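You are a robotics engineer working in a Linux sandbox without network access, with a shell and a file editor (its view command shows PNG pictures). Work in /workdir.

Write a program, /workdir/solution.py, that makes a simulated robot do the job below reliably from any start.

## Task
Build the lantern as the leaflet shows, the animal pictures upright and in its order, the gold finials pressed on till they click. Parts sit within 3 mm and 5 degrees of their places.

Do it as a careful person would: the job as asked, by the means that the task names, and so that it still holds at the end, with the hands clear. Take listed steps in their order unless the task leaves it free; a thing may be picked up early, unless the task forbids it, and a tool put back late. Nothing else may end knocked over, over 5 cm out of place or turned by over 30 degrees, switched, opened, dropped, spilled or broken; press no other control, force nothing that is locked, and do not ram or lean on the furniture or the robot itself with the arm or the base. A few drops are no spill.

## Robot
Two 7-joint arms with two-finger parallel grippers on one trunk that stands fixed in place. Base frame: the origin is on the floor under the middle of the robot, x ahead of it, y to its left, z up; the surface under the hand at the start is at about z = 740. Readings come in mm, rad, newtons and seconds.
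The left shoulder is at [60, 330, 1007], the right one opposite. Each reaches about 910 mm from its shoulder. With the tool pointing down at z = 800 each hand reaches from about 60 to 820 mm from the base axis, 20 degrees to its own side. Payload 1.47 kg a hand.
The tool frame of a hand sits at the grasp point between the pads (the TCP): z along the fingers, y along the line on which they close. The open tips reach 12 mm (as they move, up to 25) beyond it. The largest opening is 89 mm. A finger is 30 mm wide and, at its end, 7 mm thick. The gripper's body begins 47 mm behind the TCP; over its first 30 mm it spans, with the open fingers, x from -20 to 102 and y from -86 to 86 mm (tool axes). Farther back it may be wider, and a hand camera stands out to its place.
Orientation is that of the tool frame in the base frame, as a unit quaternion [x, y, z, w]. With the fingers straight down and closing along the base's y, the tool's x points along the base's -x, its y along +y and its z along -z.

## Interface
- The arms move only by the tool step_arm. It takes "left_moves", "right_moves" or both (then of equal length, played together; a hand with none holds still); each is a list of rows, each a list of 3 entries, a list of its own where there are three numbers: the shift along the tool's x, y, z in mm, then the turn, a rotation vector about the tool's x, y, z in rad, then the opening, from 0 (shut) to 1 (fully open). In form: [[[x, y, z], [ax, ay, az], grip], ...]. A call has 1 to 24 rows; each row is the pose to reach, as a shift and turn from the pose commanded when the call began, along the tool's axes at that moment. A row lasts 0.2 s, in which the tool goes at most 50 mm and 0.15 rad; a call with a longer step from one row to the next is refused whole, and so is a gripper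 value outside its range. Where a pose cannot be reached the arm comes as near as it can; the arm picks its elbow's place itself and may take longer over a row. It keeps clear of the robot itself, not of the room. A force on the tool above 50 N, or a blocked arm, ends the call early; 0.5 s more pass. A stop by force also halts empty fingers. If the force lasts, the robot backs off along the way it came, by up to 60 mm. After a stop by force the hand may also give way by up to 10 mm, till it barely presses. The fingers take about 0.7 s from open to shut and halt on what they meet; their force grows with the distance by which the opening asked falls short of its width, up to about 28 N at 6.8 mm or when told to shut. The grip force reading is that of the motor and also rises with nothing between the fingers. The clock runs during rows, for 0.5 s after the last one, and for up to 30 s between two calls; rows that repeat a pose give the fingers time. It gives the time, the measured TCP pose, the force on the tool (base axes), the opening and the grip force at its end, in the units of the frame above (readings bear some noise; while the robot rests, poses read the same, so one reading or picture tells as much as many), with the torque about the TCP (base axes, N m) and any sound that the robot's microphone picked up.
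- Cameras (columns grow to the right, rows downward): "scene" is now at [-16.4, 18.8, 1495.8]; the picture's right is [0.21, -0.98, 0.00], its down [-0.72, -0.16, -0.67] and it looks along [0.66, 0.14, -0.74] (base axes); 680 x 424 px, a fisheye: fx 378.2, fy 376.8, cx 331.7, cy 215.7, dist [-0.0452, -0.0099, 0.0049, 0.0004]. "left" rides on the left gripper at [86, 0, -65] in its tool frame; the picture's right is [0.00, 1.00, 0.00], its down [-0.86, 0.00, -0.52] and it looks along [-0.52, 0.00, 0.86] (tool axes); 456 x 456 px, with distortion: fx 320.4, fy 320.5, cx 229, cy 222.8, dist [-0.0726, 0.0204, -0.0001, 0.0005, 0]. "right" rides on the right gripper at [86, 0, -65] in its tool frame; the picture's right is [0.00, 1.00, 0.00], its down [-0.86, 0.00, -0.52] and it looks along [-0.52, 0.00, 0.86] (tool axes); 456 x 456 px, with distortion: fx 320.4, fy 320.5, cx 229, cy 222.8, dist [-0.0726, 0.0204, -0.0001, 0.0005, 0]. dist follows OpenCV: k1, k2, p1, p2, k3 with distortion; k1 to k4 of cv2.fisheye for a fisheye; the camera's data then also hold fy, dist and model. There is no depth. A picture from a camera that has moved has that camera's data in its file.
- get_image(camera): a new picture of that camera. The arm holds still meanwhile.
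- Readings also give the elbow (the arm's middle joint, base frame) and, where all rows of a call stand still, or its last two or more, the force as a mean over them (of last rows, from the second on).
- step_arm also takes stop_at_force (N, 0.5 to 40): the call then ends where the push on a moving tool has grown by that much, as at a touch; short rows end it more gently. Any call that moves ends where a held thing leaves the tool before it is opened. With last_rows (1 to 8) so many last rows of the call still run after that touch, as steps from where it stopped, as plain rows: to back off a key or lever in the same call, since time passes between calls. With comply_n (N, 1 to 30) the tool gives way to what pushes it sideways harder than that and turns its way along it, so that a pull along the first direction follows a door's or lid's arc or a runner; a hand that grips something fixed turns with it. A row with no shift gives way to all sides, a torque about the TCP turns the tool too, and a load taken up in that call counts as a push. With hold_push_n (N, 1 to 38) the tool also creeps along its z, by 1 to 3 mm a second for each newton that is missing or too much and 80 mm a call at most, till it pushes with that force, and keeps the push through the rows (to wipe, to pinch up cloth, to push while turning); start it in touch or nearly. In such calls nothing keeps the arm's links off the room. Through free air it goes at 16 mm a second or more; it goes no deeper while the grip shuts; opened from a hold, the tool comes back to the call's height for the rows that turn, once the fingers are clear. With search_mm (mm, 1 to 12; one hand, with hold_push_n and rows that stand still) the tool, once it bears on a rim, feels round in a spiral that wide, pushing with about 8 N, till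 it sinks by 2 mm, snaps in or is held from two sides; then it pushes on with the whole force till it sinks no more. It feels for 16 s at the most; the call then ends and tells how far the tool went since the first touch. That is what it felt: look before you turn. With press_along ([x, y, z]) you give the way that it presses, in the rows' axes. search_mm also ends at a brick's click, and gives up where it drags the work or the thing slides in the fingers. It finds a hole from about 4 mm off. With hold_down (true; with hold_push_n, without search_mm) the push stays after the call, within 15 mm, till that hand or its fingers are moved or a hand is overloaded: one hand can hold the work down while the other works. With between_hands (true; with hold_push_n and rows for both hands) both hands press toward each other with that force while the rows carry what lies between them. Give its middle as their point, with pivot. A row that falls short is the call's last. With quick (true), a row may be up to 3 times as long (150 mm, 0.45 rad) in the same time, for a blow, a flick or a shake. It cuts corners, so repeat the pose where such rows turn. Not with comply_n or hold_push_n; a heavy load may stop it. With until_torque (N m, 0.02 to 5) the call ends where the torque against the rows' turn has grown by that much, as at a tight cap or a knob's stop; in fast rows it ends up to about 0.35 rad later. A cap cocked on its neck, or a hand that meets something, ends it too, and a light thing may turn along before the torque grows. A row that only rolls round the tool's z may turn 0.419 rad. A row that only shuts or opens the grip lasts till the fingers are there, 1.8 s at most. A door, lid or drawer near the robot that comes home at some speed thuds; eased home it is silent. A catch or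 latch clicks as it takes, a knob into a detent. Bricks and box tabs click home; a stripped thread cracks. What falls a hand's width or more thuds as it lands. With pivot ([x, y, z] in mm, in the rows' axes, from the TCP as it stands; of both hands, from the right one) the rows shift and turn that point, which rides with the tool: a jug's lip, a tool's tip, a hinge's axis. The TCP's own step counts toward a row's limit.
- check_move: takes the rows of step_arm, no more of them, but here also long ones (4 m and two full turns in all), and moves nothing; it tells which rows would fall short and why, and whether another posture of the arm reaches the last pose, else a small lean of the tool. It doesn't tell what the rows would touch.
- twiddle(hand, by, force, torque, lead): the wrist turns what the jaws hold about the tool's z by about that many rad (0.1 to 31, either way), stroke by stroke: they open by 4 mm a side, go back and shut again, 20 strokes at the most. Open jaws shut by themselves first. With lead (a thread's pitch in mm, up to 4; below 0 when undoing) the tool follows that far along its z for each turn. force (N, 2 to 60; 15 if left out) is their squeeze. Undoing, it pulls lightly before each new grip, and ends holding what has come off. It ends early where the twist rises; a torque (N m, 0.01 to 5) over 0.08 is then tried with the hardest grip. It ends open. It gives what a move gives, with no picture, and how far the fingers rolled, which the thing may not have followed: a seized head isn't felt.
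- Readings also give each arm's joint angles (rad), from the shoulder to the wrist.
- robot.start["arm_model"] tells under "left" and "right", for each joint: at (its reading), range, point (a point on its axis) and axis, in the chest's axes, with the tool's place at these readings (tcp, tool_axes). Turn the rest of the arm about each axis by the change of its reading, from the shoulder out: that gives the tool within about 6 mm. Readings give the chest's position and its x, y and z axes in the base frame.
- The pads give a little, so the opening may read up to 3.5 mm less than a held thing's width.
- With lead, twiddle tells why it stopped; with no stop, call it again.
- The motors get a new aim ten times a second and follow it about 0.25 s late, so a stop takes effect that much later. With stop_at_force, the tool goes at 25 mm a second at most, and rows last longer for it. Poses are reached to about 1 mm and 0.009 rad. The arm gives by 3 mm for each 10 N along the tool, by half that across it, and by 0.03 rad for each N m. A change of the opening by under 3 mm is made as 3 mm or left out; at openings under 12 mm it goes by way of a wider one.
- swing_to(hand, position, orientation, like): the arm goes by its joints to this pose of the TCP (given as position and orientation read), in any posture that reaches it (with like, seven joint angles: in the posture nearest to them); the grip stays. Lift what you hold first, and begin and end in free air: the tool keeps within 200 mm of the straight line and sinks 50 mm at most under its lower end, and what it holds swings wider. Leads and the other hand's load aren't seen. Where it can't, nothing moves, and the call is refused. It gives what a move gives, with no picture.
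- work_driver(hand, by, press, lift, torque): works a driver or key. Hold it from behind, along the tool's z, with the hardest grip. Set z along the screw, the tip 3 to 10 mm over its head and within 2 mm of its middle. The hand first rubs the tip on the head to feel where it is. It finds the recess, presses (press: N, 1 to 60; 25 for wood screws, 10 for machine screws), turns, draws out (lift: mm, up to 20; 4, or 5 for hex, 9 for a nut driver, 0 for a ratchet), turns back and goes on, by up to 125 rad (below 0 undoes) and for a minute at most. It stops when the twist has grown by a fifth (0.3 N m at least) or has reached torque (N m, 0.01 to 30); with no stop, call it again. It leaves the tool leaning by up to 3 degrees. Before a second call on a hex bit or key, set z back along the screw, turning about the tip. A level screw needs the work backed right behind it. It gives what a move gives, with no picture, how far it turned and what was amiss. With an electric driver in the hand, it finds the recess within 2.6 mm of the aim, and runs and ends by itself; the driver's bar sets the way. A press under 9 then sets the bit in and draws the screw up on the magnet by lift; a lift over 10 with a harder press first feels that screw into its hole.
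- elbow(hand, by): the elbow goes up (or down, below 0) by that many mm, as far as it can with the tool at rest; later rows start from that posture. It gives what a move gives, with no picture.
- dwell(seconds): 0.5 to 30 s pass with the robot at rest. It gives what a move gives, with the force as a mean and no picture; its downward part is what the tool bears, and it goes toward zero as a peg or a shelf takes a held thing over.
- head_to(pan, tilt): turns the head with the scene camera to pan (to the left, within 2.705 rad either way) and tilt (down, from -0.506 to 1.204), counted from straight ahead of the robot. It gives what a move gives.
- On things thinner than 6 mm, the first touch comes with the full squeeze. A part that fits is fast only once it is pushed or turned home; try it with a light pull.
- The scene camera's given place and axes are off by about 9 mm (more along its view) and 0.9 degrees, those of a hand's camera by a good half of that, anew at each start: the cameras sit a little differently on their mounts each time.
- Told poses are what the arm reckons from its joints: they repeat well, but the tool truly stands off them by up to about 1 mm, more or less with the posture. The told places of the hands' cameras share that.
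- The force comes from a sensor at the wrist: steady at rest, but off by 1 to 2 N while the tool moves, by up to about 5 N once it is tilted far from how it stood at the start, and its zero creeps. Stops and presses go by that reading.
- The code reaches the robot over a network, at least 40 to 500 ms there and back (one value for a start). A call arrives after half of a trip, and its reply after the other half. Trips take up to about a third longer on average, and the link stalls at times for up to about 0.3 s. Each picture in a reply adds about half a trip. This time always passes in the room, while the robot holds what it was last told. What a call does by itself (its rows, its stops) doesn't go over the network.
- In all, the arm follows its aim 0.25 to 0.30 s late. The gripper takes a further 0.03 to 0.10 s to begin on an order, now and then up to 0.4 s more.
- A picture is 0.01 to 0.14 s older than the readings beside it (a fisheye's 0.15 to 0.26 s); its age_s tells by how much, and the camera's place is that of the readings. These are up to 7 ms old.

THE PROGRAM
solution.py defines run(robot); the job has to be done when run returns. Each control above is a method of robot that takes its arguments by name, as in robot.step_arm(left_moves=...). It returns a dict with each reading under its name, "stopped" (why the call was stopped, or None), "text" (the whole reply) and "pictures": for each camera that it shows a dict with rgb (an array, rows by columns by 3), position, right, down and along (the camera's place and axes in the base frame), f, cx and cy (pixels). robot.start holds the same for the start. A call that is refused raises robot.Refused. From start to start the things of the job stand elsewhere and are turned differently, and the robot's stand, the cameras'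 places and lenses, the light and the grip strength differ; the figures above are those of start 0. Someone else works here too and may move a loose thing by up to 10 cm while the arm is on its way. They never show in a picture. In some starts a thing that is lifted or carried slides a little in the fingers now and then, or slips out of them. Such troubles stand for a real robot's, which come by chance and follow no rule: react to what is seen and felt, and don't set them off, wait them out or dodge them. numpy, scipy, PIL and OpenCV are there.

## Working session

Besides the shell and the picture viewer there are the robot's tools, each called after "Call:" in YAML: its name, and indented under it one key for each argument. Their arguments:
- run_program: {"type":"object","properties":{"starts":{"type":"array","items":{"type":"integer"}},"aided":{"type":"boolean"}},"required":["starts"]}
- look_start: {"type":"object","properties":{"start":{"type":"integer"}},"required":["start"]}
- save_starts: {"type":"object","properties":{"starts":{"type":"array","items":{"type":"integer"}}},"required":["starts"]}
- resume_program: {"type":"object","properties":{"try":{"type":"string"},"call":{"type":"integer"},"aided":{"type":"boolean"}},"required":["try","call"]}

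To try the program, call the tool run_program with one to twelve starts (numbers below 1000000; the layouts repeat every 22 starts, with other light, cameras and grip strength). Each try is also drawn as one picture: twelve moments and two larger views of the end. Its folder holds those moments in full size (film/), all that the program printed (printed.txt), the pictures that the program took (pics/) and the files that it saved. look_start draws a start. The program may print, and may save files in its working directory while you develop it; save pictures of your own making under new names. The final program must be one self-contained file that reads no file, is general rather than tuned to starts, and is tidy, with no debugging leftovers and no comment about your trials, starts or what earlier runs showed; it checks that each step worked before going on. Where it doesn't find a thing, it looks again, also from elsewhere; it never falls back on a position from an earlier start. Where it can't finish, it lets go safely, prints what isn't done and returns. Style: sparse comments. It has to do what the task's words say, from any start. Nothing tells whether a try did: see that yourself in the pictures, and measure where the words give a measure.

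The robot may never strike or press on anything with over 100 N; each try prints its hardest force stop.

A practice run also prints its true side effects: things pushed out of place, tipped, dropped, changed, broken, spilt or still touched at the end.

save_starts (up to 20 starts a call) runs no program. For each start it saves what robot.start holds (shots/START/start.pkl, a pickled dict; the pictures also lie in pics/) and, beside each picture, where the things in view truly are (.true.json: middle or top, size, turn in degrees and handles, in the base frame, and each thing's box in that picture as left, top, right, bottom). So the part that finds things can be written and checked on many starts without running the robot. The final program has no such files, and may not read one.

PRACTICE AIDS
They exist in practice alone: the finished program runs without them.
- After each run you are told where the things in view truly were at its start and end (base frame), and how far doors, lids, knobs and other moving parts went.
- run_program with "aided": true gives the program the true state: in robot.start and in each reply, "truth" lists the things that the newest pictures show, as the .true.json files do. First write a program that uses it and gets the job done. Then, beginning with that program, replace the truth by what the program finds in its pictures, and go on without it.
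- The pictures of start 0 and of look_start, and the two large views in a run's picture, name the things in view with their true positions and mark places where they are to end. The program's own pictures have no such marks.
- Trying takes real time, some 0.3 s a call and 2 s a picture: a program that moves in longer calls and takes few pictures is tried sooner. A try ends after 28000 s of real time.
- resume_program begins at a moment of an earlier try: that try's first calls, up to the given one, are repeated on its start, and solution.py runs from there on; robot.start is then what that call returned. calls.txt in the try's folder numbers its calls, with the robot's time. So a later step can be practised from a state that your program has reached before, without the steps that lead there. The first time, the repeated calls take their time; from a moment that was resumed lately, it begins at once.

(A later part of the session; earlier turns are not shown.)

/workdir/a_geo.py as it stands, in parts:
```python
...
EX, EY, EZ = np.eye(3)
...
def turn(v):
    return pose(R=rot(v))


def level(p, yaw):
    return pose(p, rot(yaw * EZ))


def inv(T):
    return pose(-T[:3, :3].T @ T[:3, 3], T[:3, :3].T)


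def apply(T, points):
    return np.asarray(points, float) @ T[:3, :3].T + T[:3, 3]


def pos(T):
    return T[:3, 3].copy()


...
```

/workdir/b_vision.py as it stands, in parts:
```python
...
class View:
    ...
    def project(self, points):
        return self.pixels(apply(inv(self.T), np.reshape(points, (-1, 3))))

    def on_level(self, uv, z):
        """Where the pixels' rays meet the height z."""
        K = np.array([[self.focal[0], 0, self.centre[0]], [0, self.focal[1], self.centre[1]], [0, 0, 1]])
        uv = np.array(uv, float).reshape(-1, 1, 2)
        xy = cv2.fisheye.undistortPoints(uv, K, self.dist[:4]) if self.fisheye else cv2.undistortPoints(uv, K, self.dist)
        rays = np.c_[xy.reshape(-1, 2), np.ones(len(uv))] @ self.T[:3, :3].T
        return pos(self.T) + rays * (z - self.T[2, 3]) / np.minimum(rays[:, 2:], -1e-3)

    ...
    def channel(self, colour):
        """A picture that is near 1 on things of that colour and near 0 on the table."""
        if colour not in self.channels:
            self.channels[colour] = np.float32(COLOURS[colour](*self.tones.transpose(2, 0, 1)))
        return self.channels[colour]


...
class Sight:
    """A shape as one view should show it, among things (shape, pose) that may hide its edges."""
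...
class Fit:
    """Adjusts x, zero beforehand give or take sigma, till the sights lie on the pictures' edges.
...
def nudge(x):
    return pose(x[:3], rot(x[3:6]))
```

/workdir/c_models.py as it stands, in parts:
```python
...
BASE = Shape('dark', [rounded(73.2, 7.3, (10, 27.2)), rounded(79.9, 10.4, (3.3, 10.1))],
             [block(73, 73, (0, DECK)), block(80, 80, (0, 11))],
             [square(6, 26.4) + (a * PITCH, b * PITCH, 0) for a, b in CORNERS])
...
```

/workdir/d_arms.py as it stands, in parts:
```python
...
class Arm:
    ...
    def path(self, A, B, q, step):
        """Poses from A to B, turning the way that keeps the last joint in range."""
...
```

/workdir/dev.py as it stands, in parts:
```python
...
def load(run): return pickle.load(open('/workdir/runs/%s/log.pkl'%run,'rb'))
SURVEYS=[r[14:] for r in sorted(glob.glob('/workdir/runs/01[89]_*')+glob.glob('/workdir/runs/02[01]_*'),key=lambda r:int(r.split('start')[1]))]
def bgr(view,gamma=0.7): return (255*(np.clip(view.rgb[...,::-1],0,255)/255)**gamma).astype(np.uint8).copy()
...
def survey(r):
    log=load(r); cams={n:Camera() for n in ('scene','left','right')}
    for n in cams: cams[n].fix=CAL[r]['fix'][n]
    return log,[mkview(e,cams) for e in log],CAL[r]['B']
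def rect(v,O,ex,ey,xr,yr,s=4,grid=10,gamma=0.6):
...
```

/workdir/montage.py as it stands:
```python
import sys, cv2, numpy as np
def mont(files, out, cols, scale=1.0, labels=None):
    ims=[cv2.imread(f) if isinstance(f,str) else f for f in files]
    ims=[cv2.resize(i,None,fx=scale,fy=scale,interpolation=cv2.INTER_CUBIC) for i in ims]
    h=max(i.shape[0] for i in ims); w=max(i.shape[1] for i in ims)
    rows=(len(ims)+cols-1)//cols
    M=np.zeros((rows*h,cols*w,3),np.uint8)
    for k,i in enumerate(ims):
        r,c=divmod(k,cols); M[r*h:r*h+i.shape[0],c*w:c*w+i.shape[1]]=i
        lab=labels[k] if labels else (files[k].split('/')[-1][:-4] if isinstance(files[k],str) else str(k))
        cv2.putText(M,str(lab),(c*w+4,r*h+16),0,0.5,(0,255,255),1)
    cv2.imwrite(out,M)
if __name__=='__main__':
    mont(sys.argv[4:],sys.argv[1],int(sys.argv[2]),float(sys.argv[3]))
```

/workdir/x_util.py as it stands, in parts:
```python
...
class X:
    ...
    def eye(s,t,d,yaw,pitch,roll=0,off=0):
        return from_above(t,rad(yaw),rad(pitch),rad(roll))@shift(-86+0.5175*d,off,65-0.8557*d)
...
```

View /tmp/m.png

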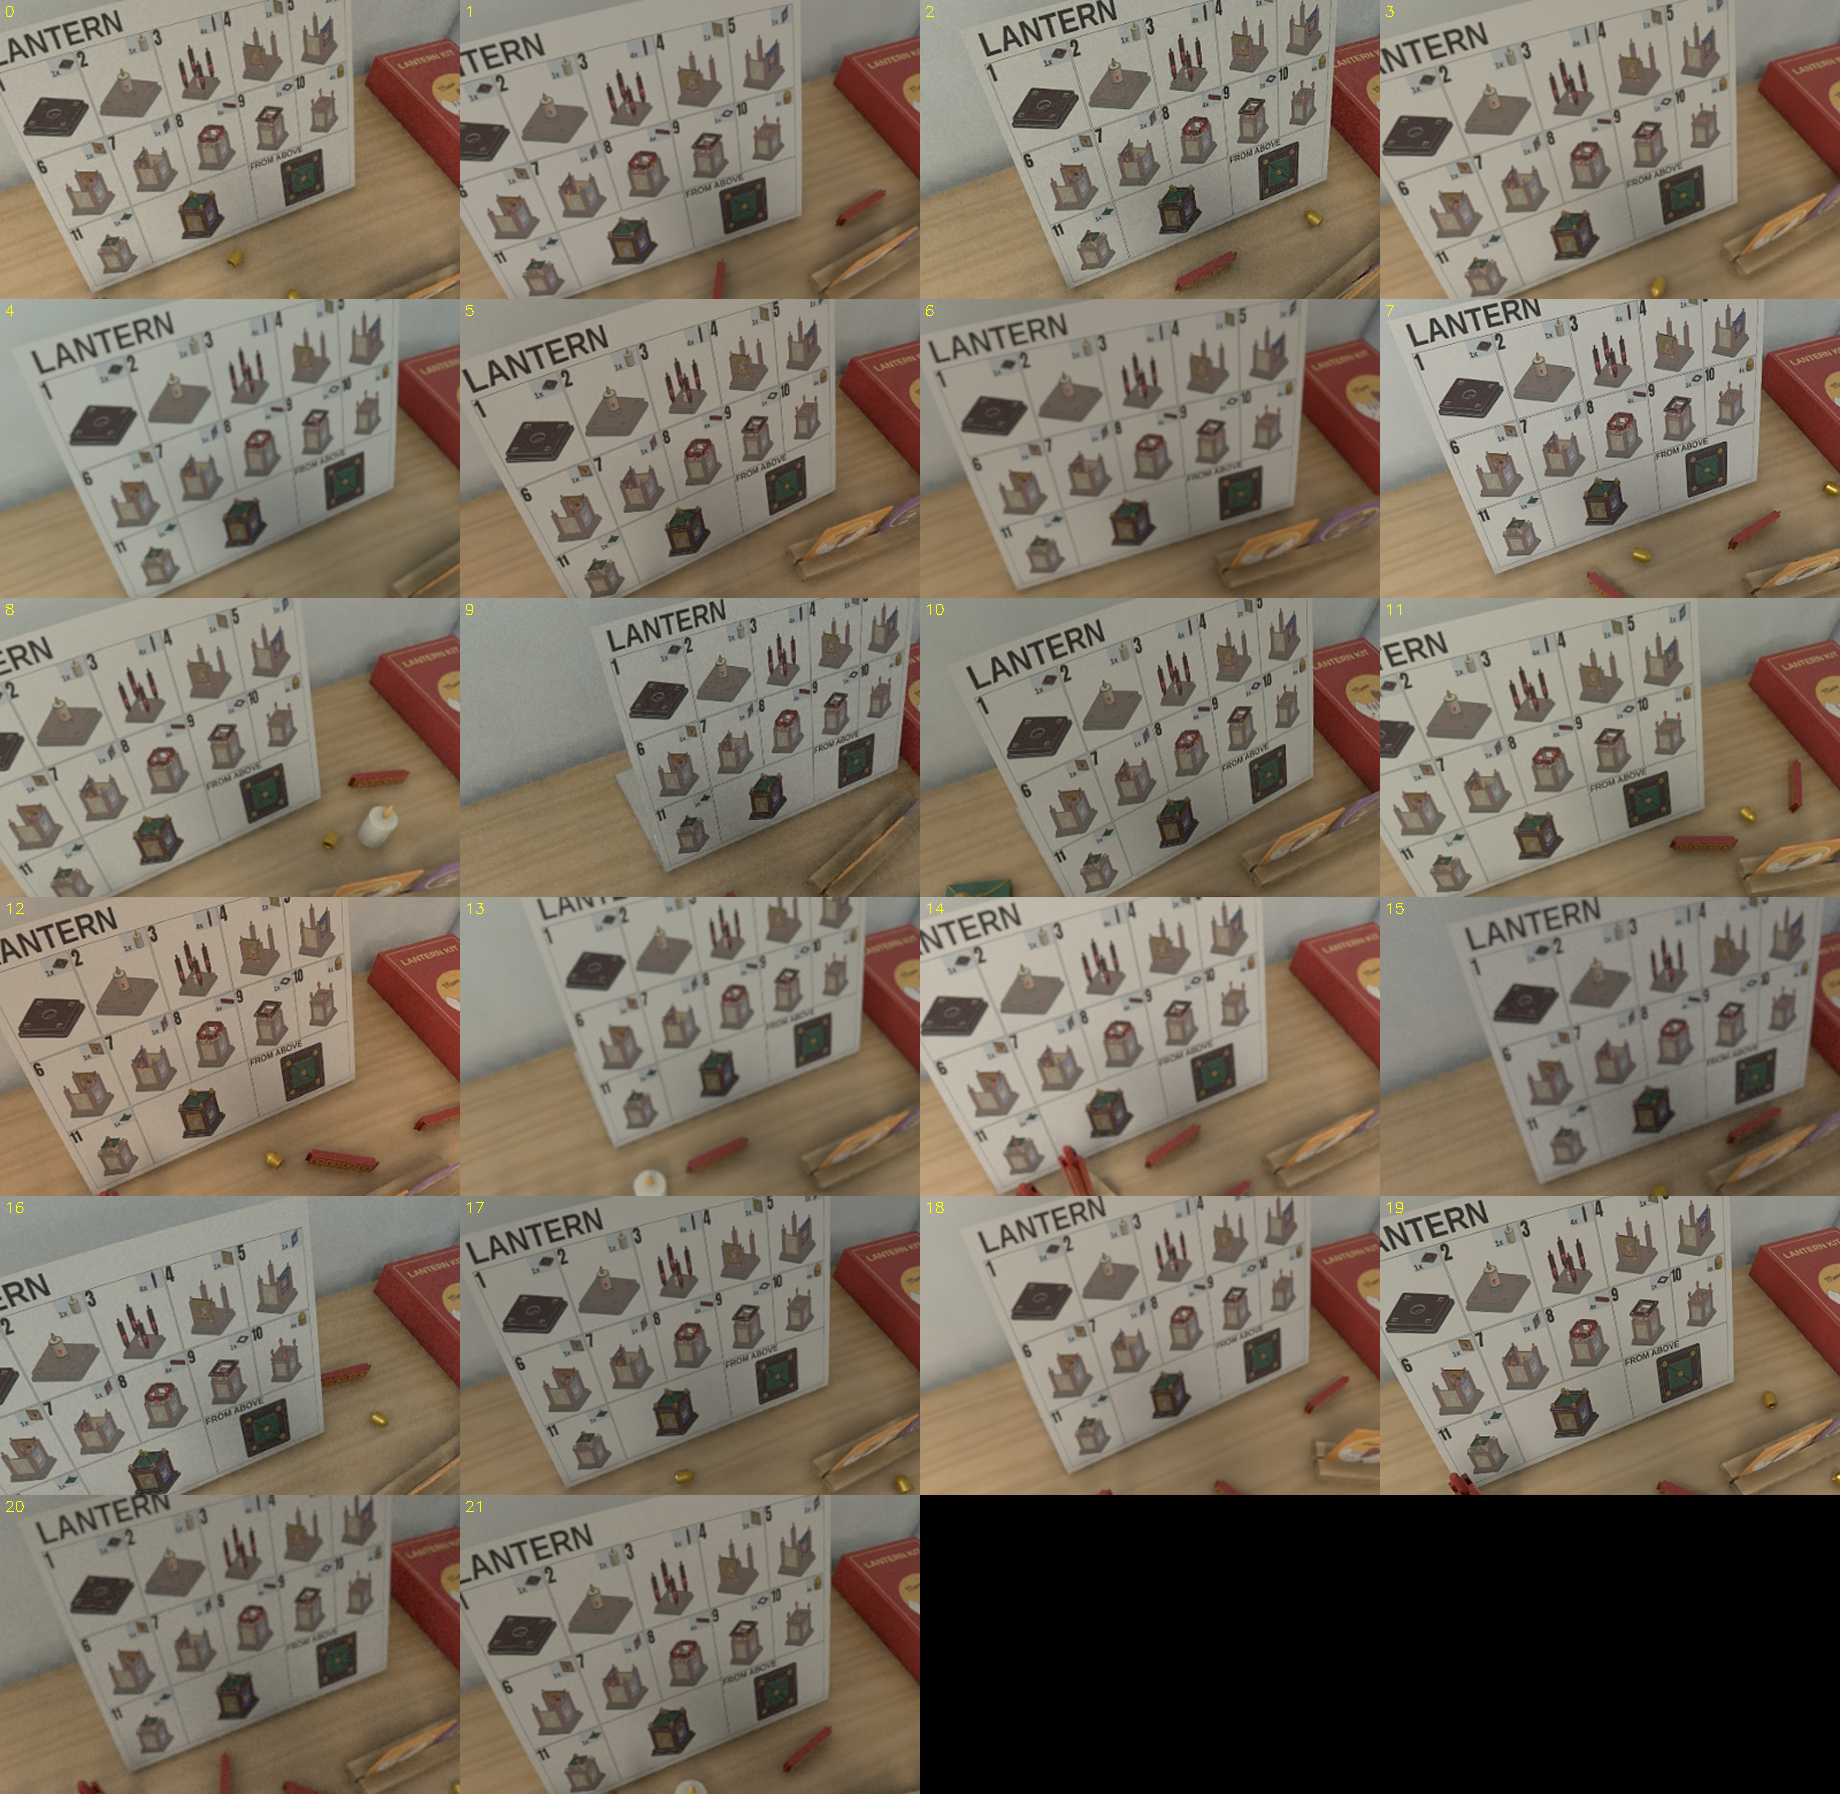

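View /tmp/s.png

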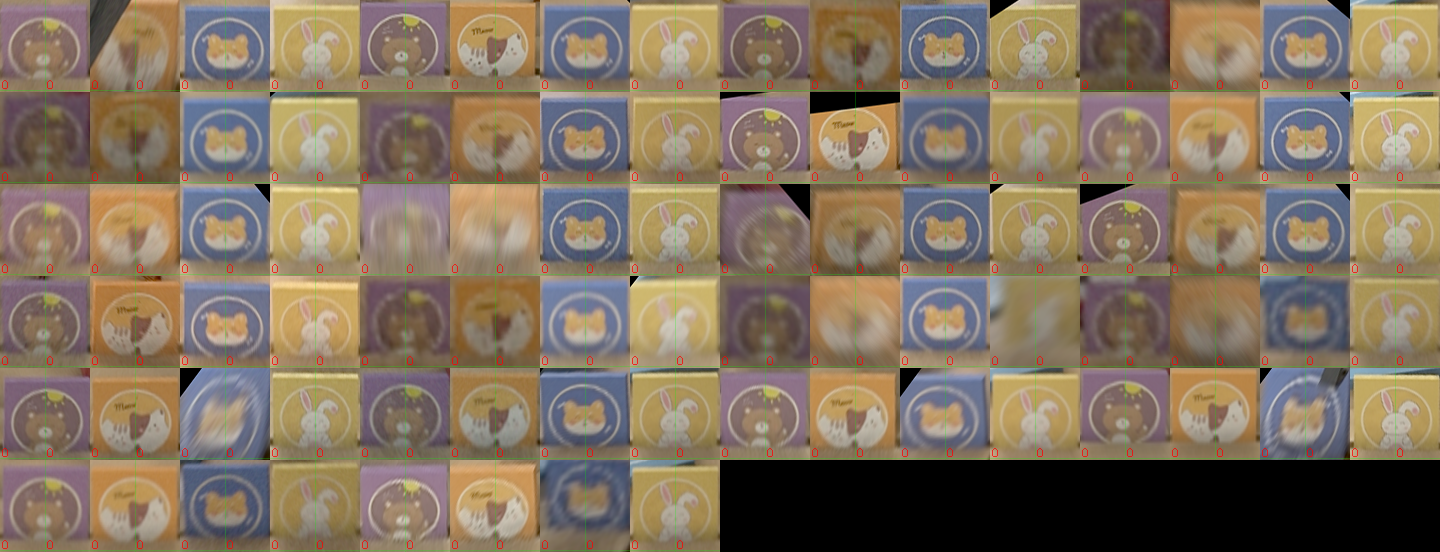

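```bash
cd /workdir
python3 - <<'E'
import pickle
st=pickle.load(open('/workdir/shots/0/start.pkl','rb'))
for k in ('left','right'):
    m=st['arm_model'][k]; print(k,m['range']); print(m['point']); print(m['at'])
E
cat > /tmp/a.py <<'E'
import sys; sys.path.insert(0,'/workdir')
from dev import *
ims=[]
names=['paper','wax','red','gold','green','rabbit','cat','dog','bear','stain','dark']
for r,i in ((14,0),(3,0),(9,11),(16,2)):
    log,V,B=survey(SURVEYS[r]); v=V[i]
    crop=(lambda im: im[40:400,40:600]) if i==0 else (lambda im: cv2.resize(im,(360,360)))
    if i==0 and r==14:
        ims=[crop(bgr(v))]+[crop(cv2.cvtColor(np.uint8(np.clip(v.channel(n),0,1.27)*200),cv2.COLOR_GRAY2BGR)) for n in names]
        mont(ims,'/tmp/m.png',3,1,['rgb']+names)
E
python3 /tmp/a.py
```

```text
left [[-3.05433, 3.05433], [-2.02458, 2.05949], [-3.05433, 3.05433], [-0.05236, 3.15905], [-3.05433, 3.05433], [-1.65806, 3.10669], [-3.05433, 3.05433]]
[[60.0, 330.0, 0.0], [60.0, 330.0, 0.0], [-13.5, 459.1, 252.6], [30.1, 440.2, 274.9], [334.4, 275.3, 334.1], [334.4, 275.3, 334.1], [398.9, 235.0, 237.1]]
[1.05331, -0.53163, -0.57352, 2.07607, -0.27838, 1.52594, -2.58239]
right [[-3.05433, 3.05433], [-2.02458, 2.05949], [-3.05433, 3.05433], [-0.05236, 3.15905], [-3.05433, 3.05433], [-1.65806, 3.10669], [-3.05433, 3.05433]]
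[[60.0, -330.0, 0.0], [60.0, -330.0, 0.0], [50.3, -334.9, 292.8], [94.7, -307.0, 294.7], [391.5, -120.5, 273.3], [391.5, -120.5, 273.3], [455.9, -80.1, 176.3]]
[0.47002, -0.03718, 0.09128, 1.89124, 0.00349, 1.28701, -2.58082]
```

View /tmp/m.png

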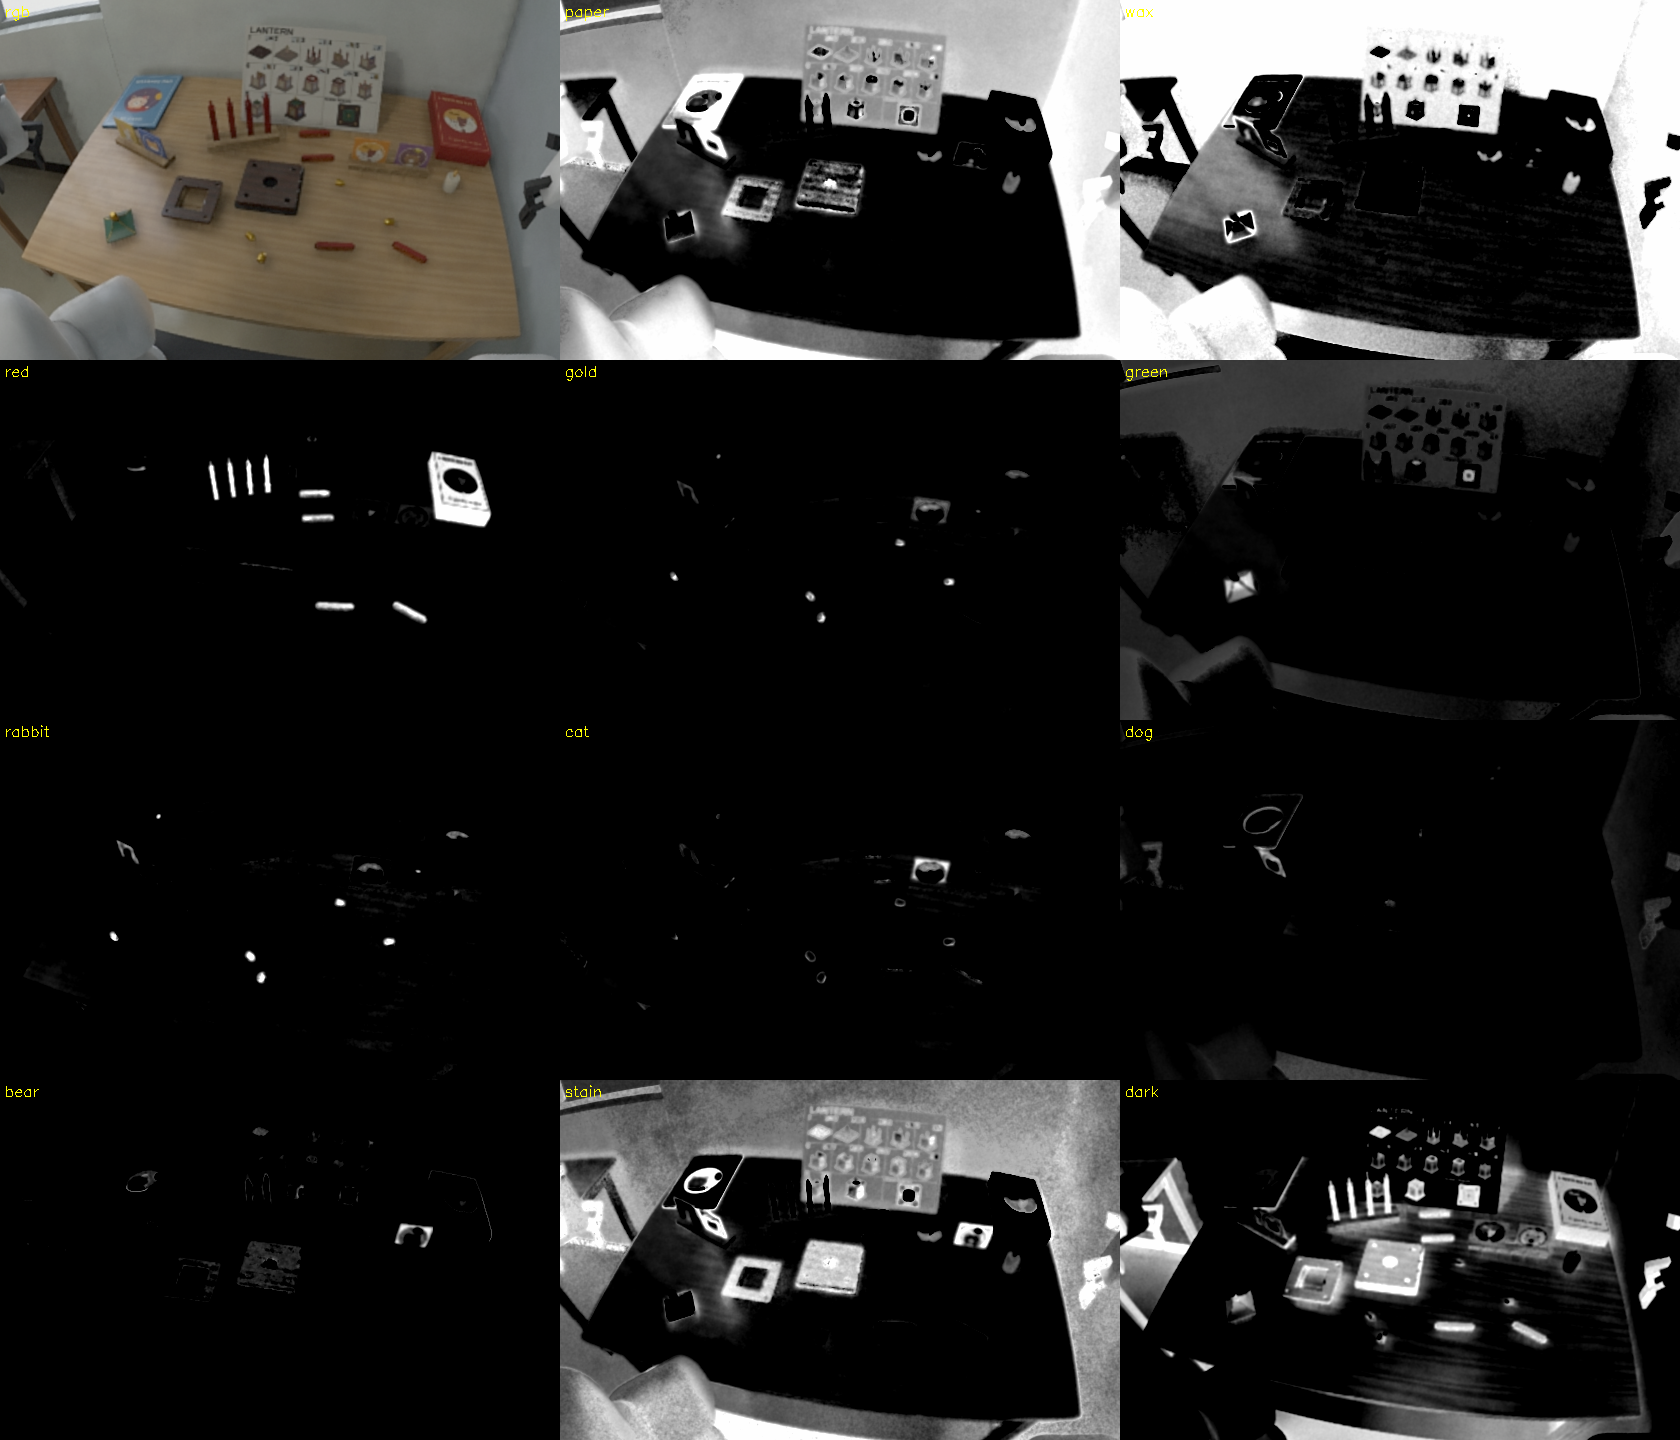

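```bash
cd /workdir && cat > /tmp/a.py <<'E'
import sys; sys.path.insert(0,'/workdir')
from dev import *
from scipy.optimize import least_squares
def scene_fix(v,B):
    v.camera.fix=np.eye(4); S=[Sight(v,BASE)]
    f=Fit(S,lambda x:[inv(v.told@nudge(x))@B],[5,5,8,.012,.012,.012],(15,10,7,5,3,2)); v.camera.fix=nudge(f.x); return f
log,V,B=survey(SURVEYS[14]); scene_fix(V[0],B); v=V[0]
uv=(np.array([(575,130),(853,153),(835,343),(562,320)])+0.5)/2-0.5
def C(p): 
    T=level((p[0],p[1],740),p[2])@turn(p[5]*EY); return apply(T,[(0,p[3]/2,p[4]),(0,-p[3]/2,p[4]),(0,-p[3]/2,0),(0,p[3]/2,0)])
uv2=np.array([(1187-912,330),(732-456,796-456)]); uv2=455-uv2
def res(p):
    c=C(p); return np.r_[(v.project(c)-uv).ravel(),V[3].project(c[3])[0]-uv2[0],V[11].project(c[2])[0]-uv2[1]]
s=least_squares(res,[850,50,0,435,300,0.3]); print(s.x,np.degrees(s.x[5]),s.fun,C(s.x))
print('box',v.on_level((np.array([(941,263),(1019,272),(1059,385),(953,370)])+0.5)/2-0.5,795)-pos(B), v.on_level((np.array([(948,397),(1050,412)])+0.5)/2-0.5,740)-pos(B))
for z in (785,795,805): print(z,V[11].on_level(455-np.array([(463-456,742-456),(604-456,742-456)]),z)-pos(B))
print('pad',v.on_level((np.array([(350,230),(445,231),(392,333),(286,330)])+0.5)/2-0.5,750)-pos(B))
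print('table',v.on_level((np.array([(122,594),(1120,750),(350,230),(1042,280)])+0.5)/2-0.5,740)-pos(B))
ims=[]
for r in SURVEYS:
    log,V,B=survey(r); f=scene_fix(V[0],B)
    ims.append(rect(V[0],pos(B),-EY,-EX,(-750,750),(-550,420),0.3,100))
mont(ims,'/tmp/m.png',4,1)
E
python3 /tmp/a.py
```

```text
[851.64  84.25   0.02 418.55 301.78   0.55] 31.328981974837124 [-1.14  0.2  -1.92 -0.43 -2.54  1.64 -0.51  0.58  0.7  -0.92  2.03  0.23] [[1004.82  296.28  997.78]
 [1012.24 -122.21  997.78]
 [ 855.35 -124.99  740.  ]
 [ 847.93  293.5   740.  ]]
box [[ 458.24 -467.31   54.75]
 [ 473.04 -620.05   54.75]
 [ 186.65 -625.43   54.75]
 [ 184.99 -448.49   54.75]] [[ 185.18 -456.33   -0.25]
 [ 183.15 -630.79   -0.25]]
785 [[ 181.16 -634.47   44.75]
 [ 179.22 -445.93   44.75]]
795 [[ 179.48 -627.61   54.75]
 [ 177.59 -443.62   54.75]]
805 [[ 177.79 -620.75   64.75]
 [ 175.95 -441.32   64.75]]
pad [[475.38 636.55   9.75]
 [478.13 426.54   9.75]
 [186.21 407.68   9.75]
 [175.   615.68   9.75]]
table [[-358.22  648.88   -0.25]
 [-359.61 -648.04   -0.25]
 [ 489.89  646.9    -0.25]
 [ 545.05 -704.92   -0.25]]
```

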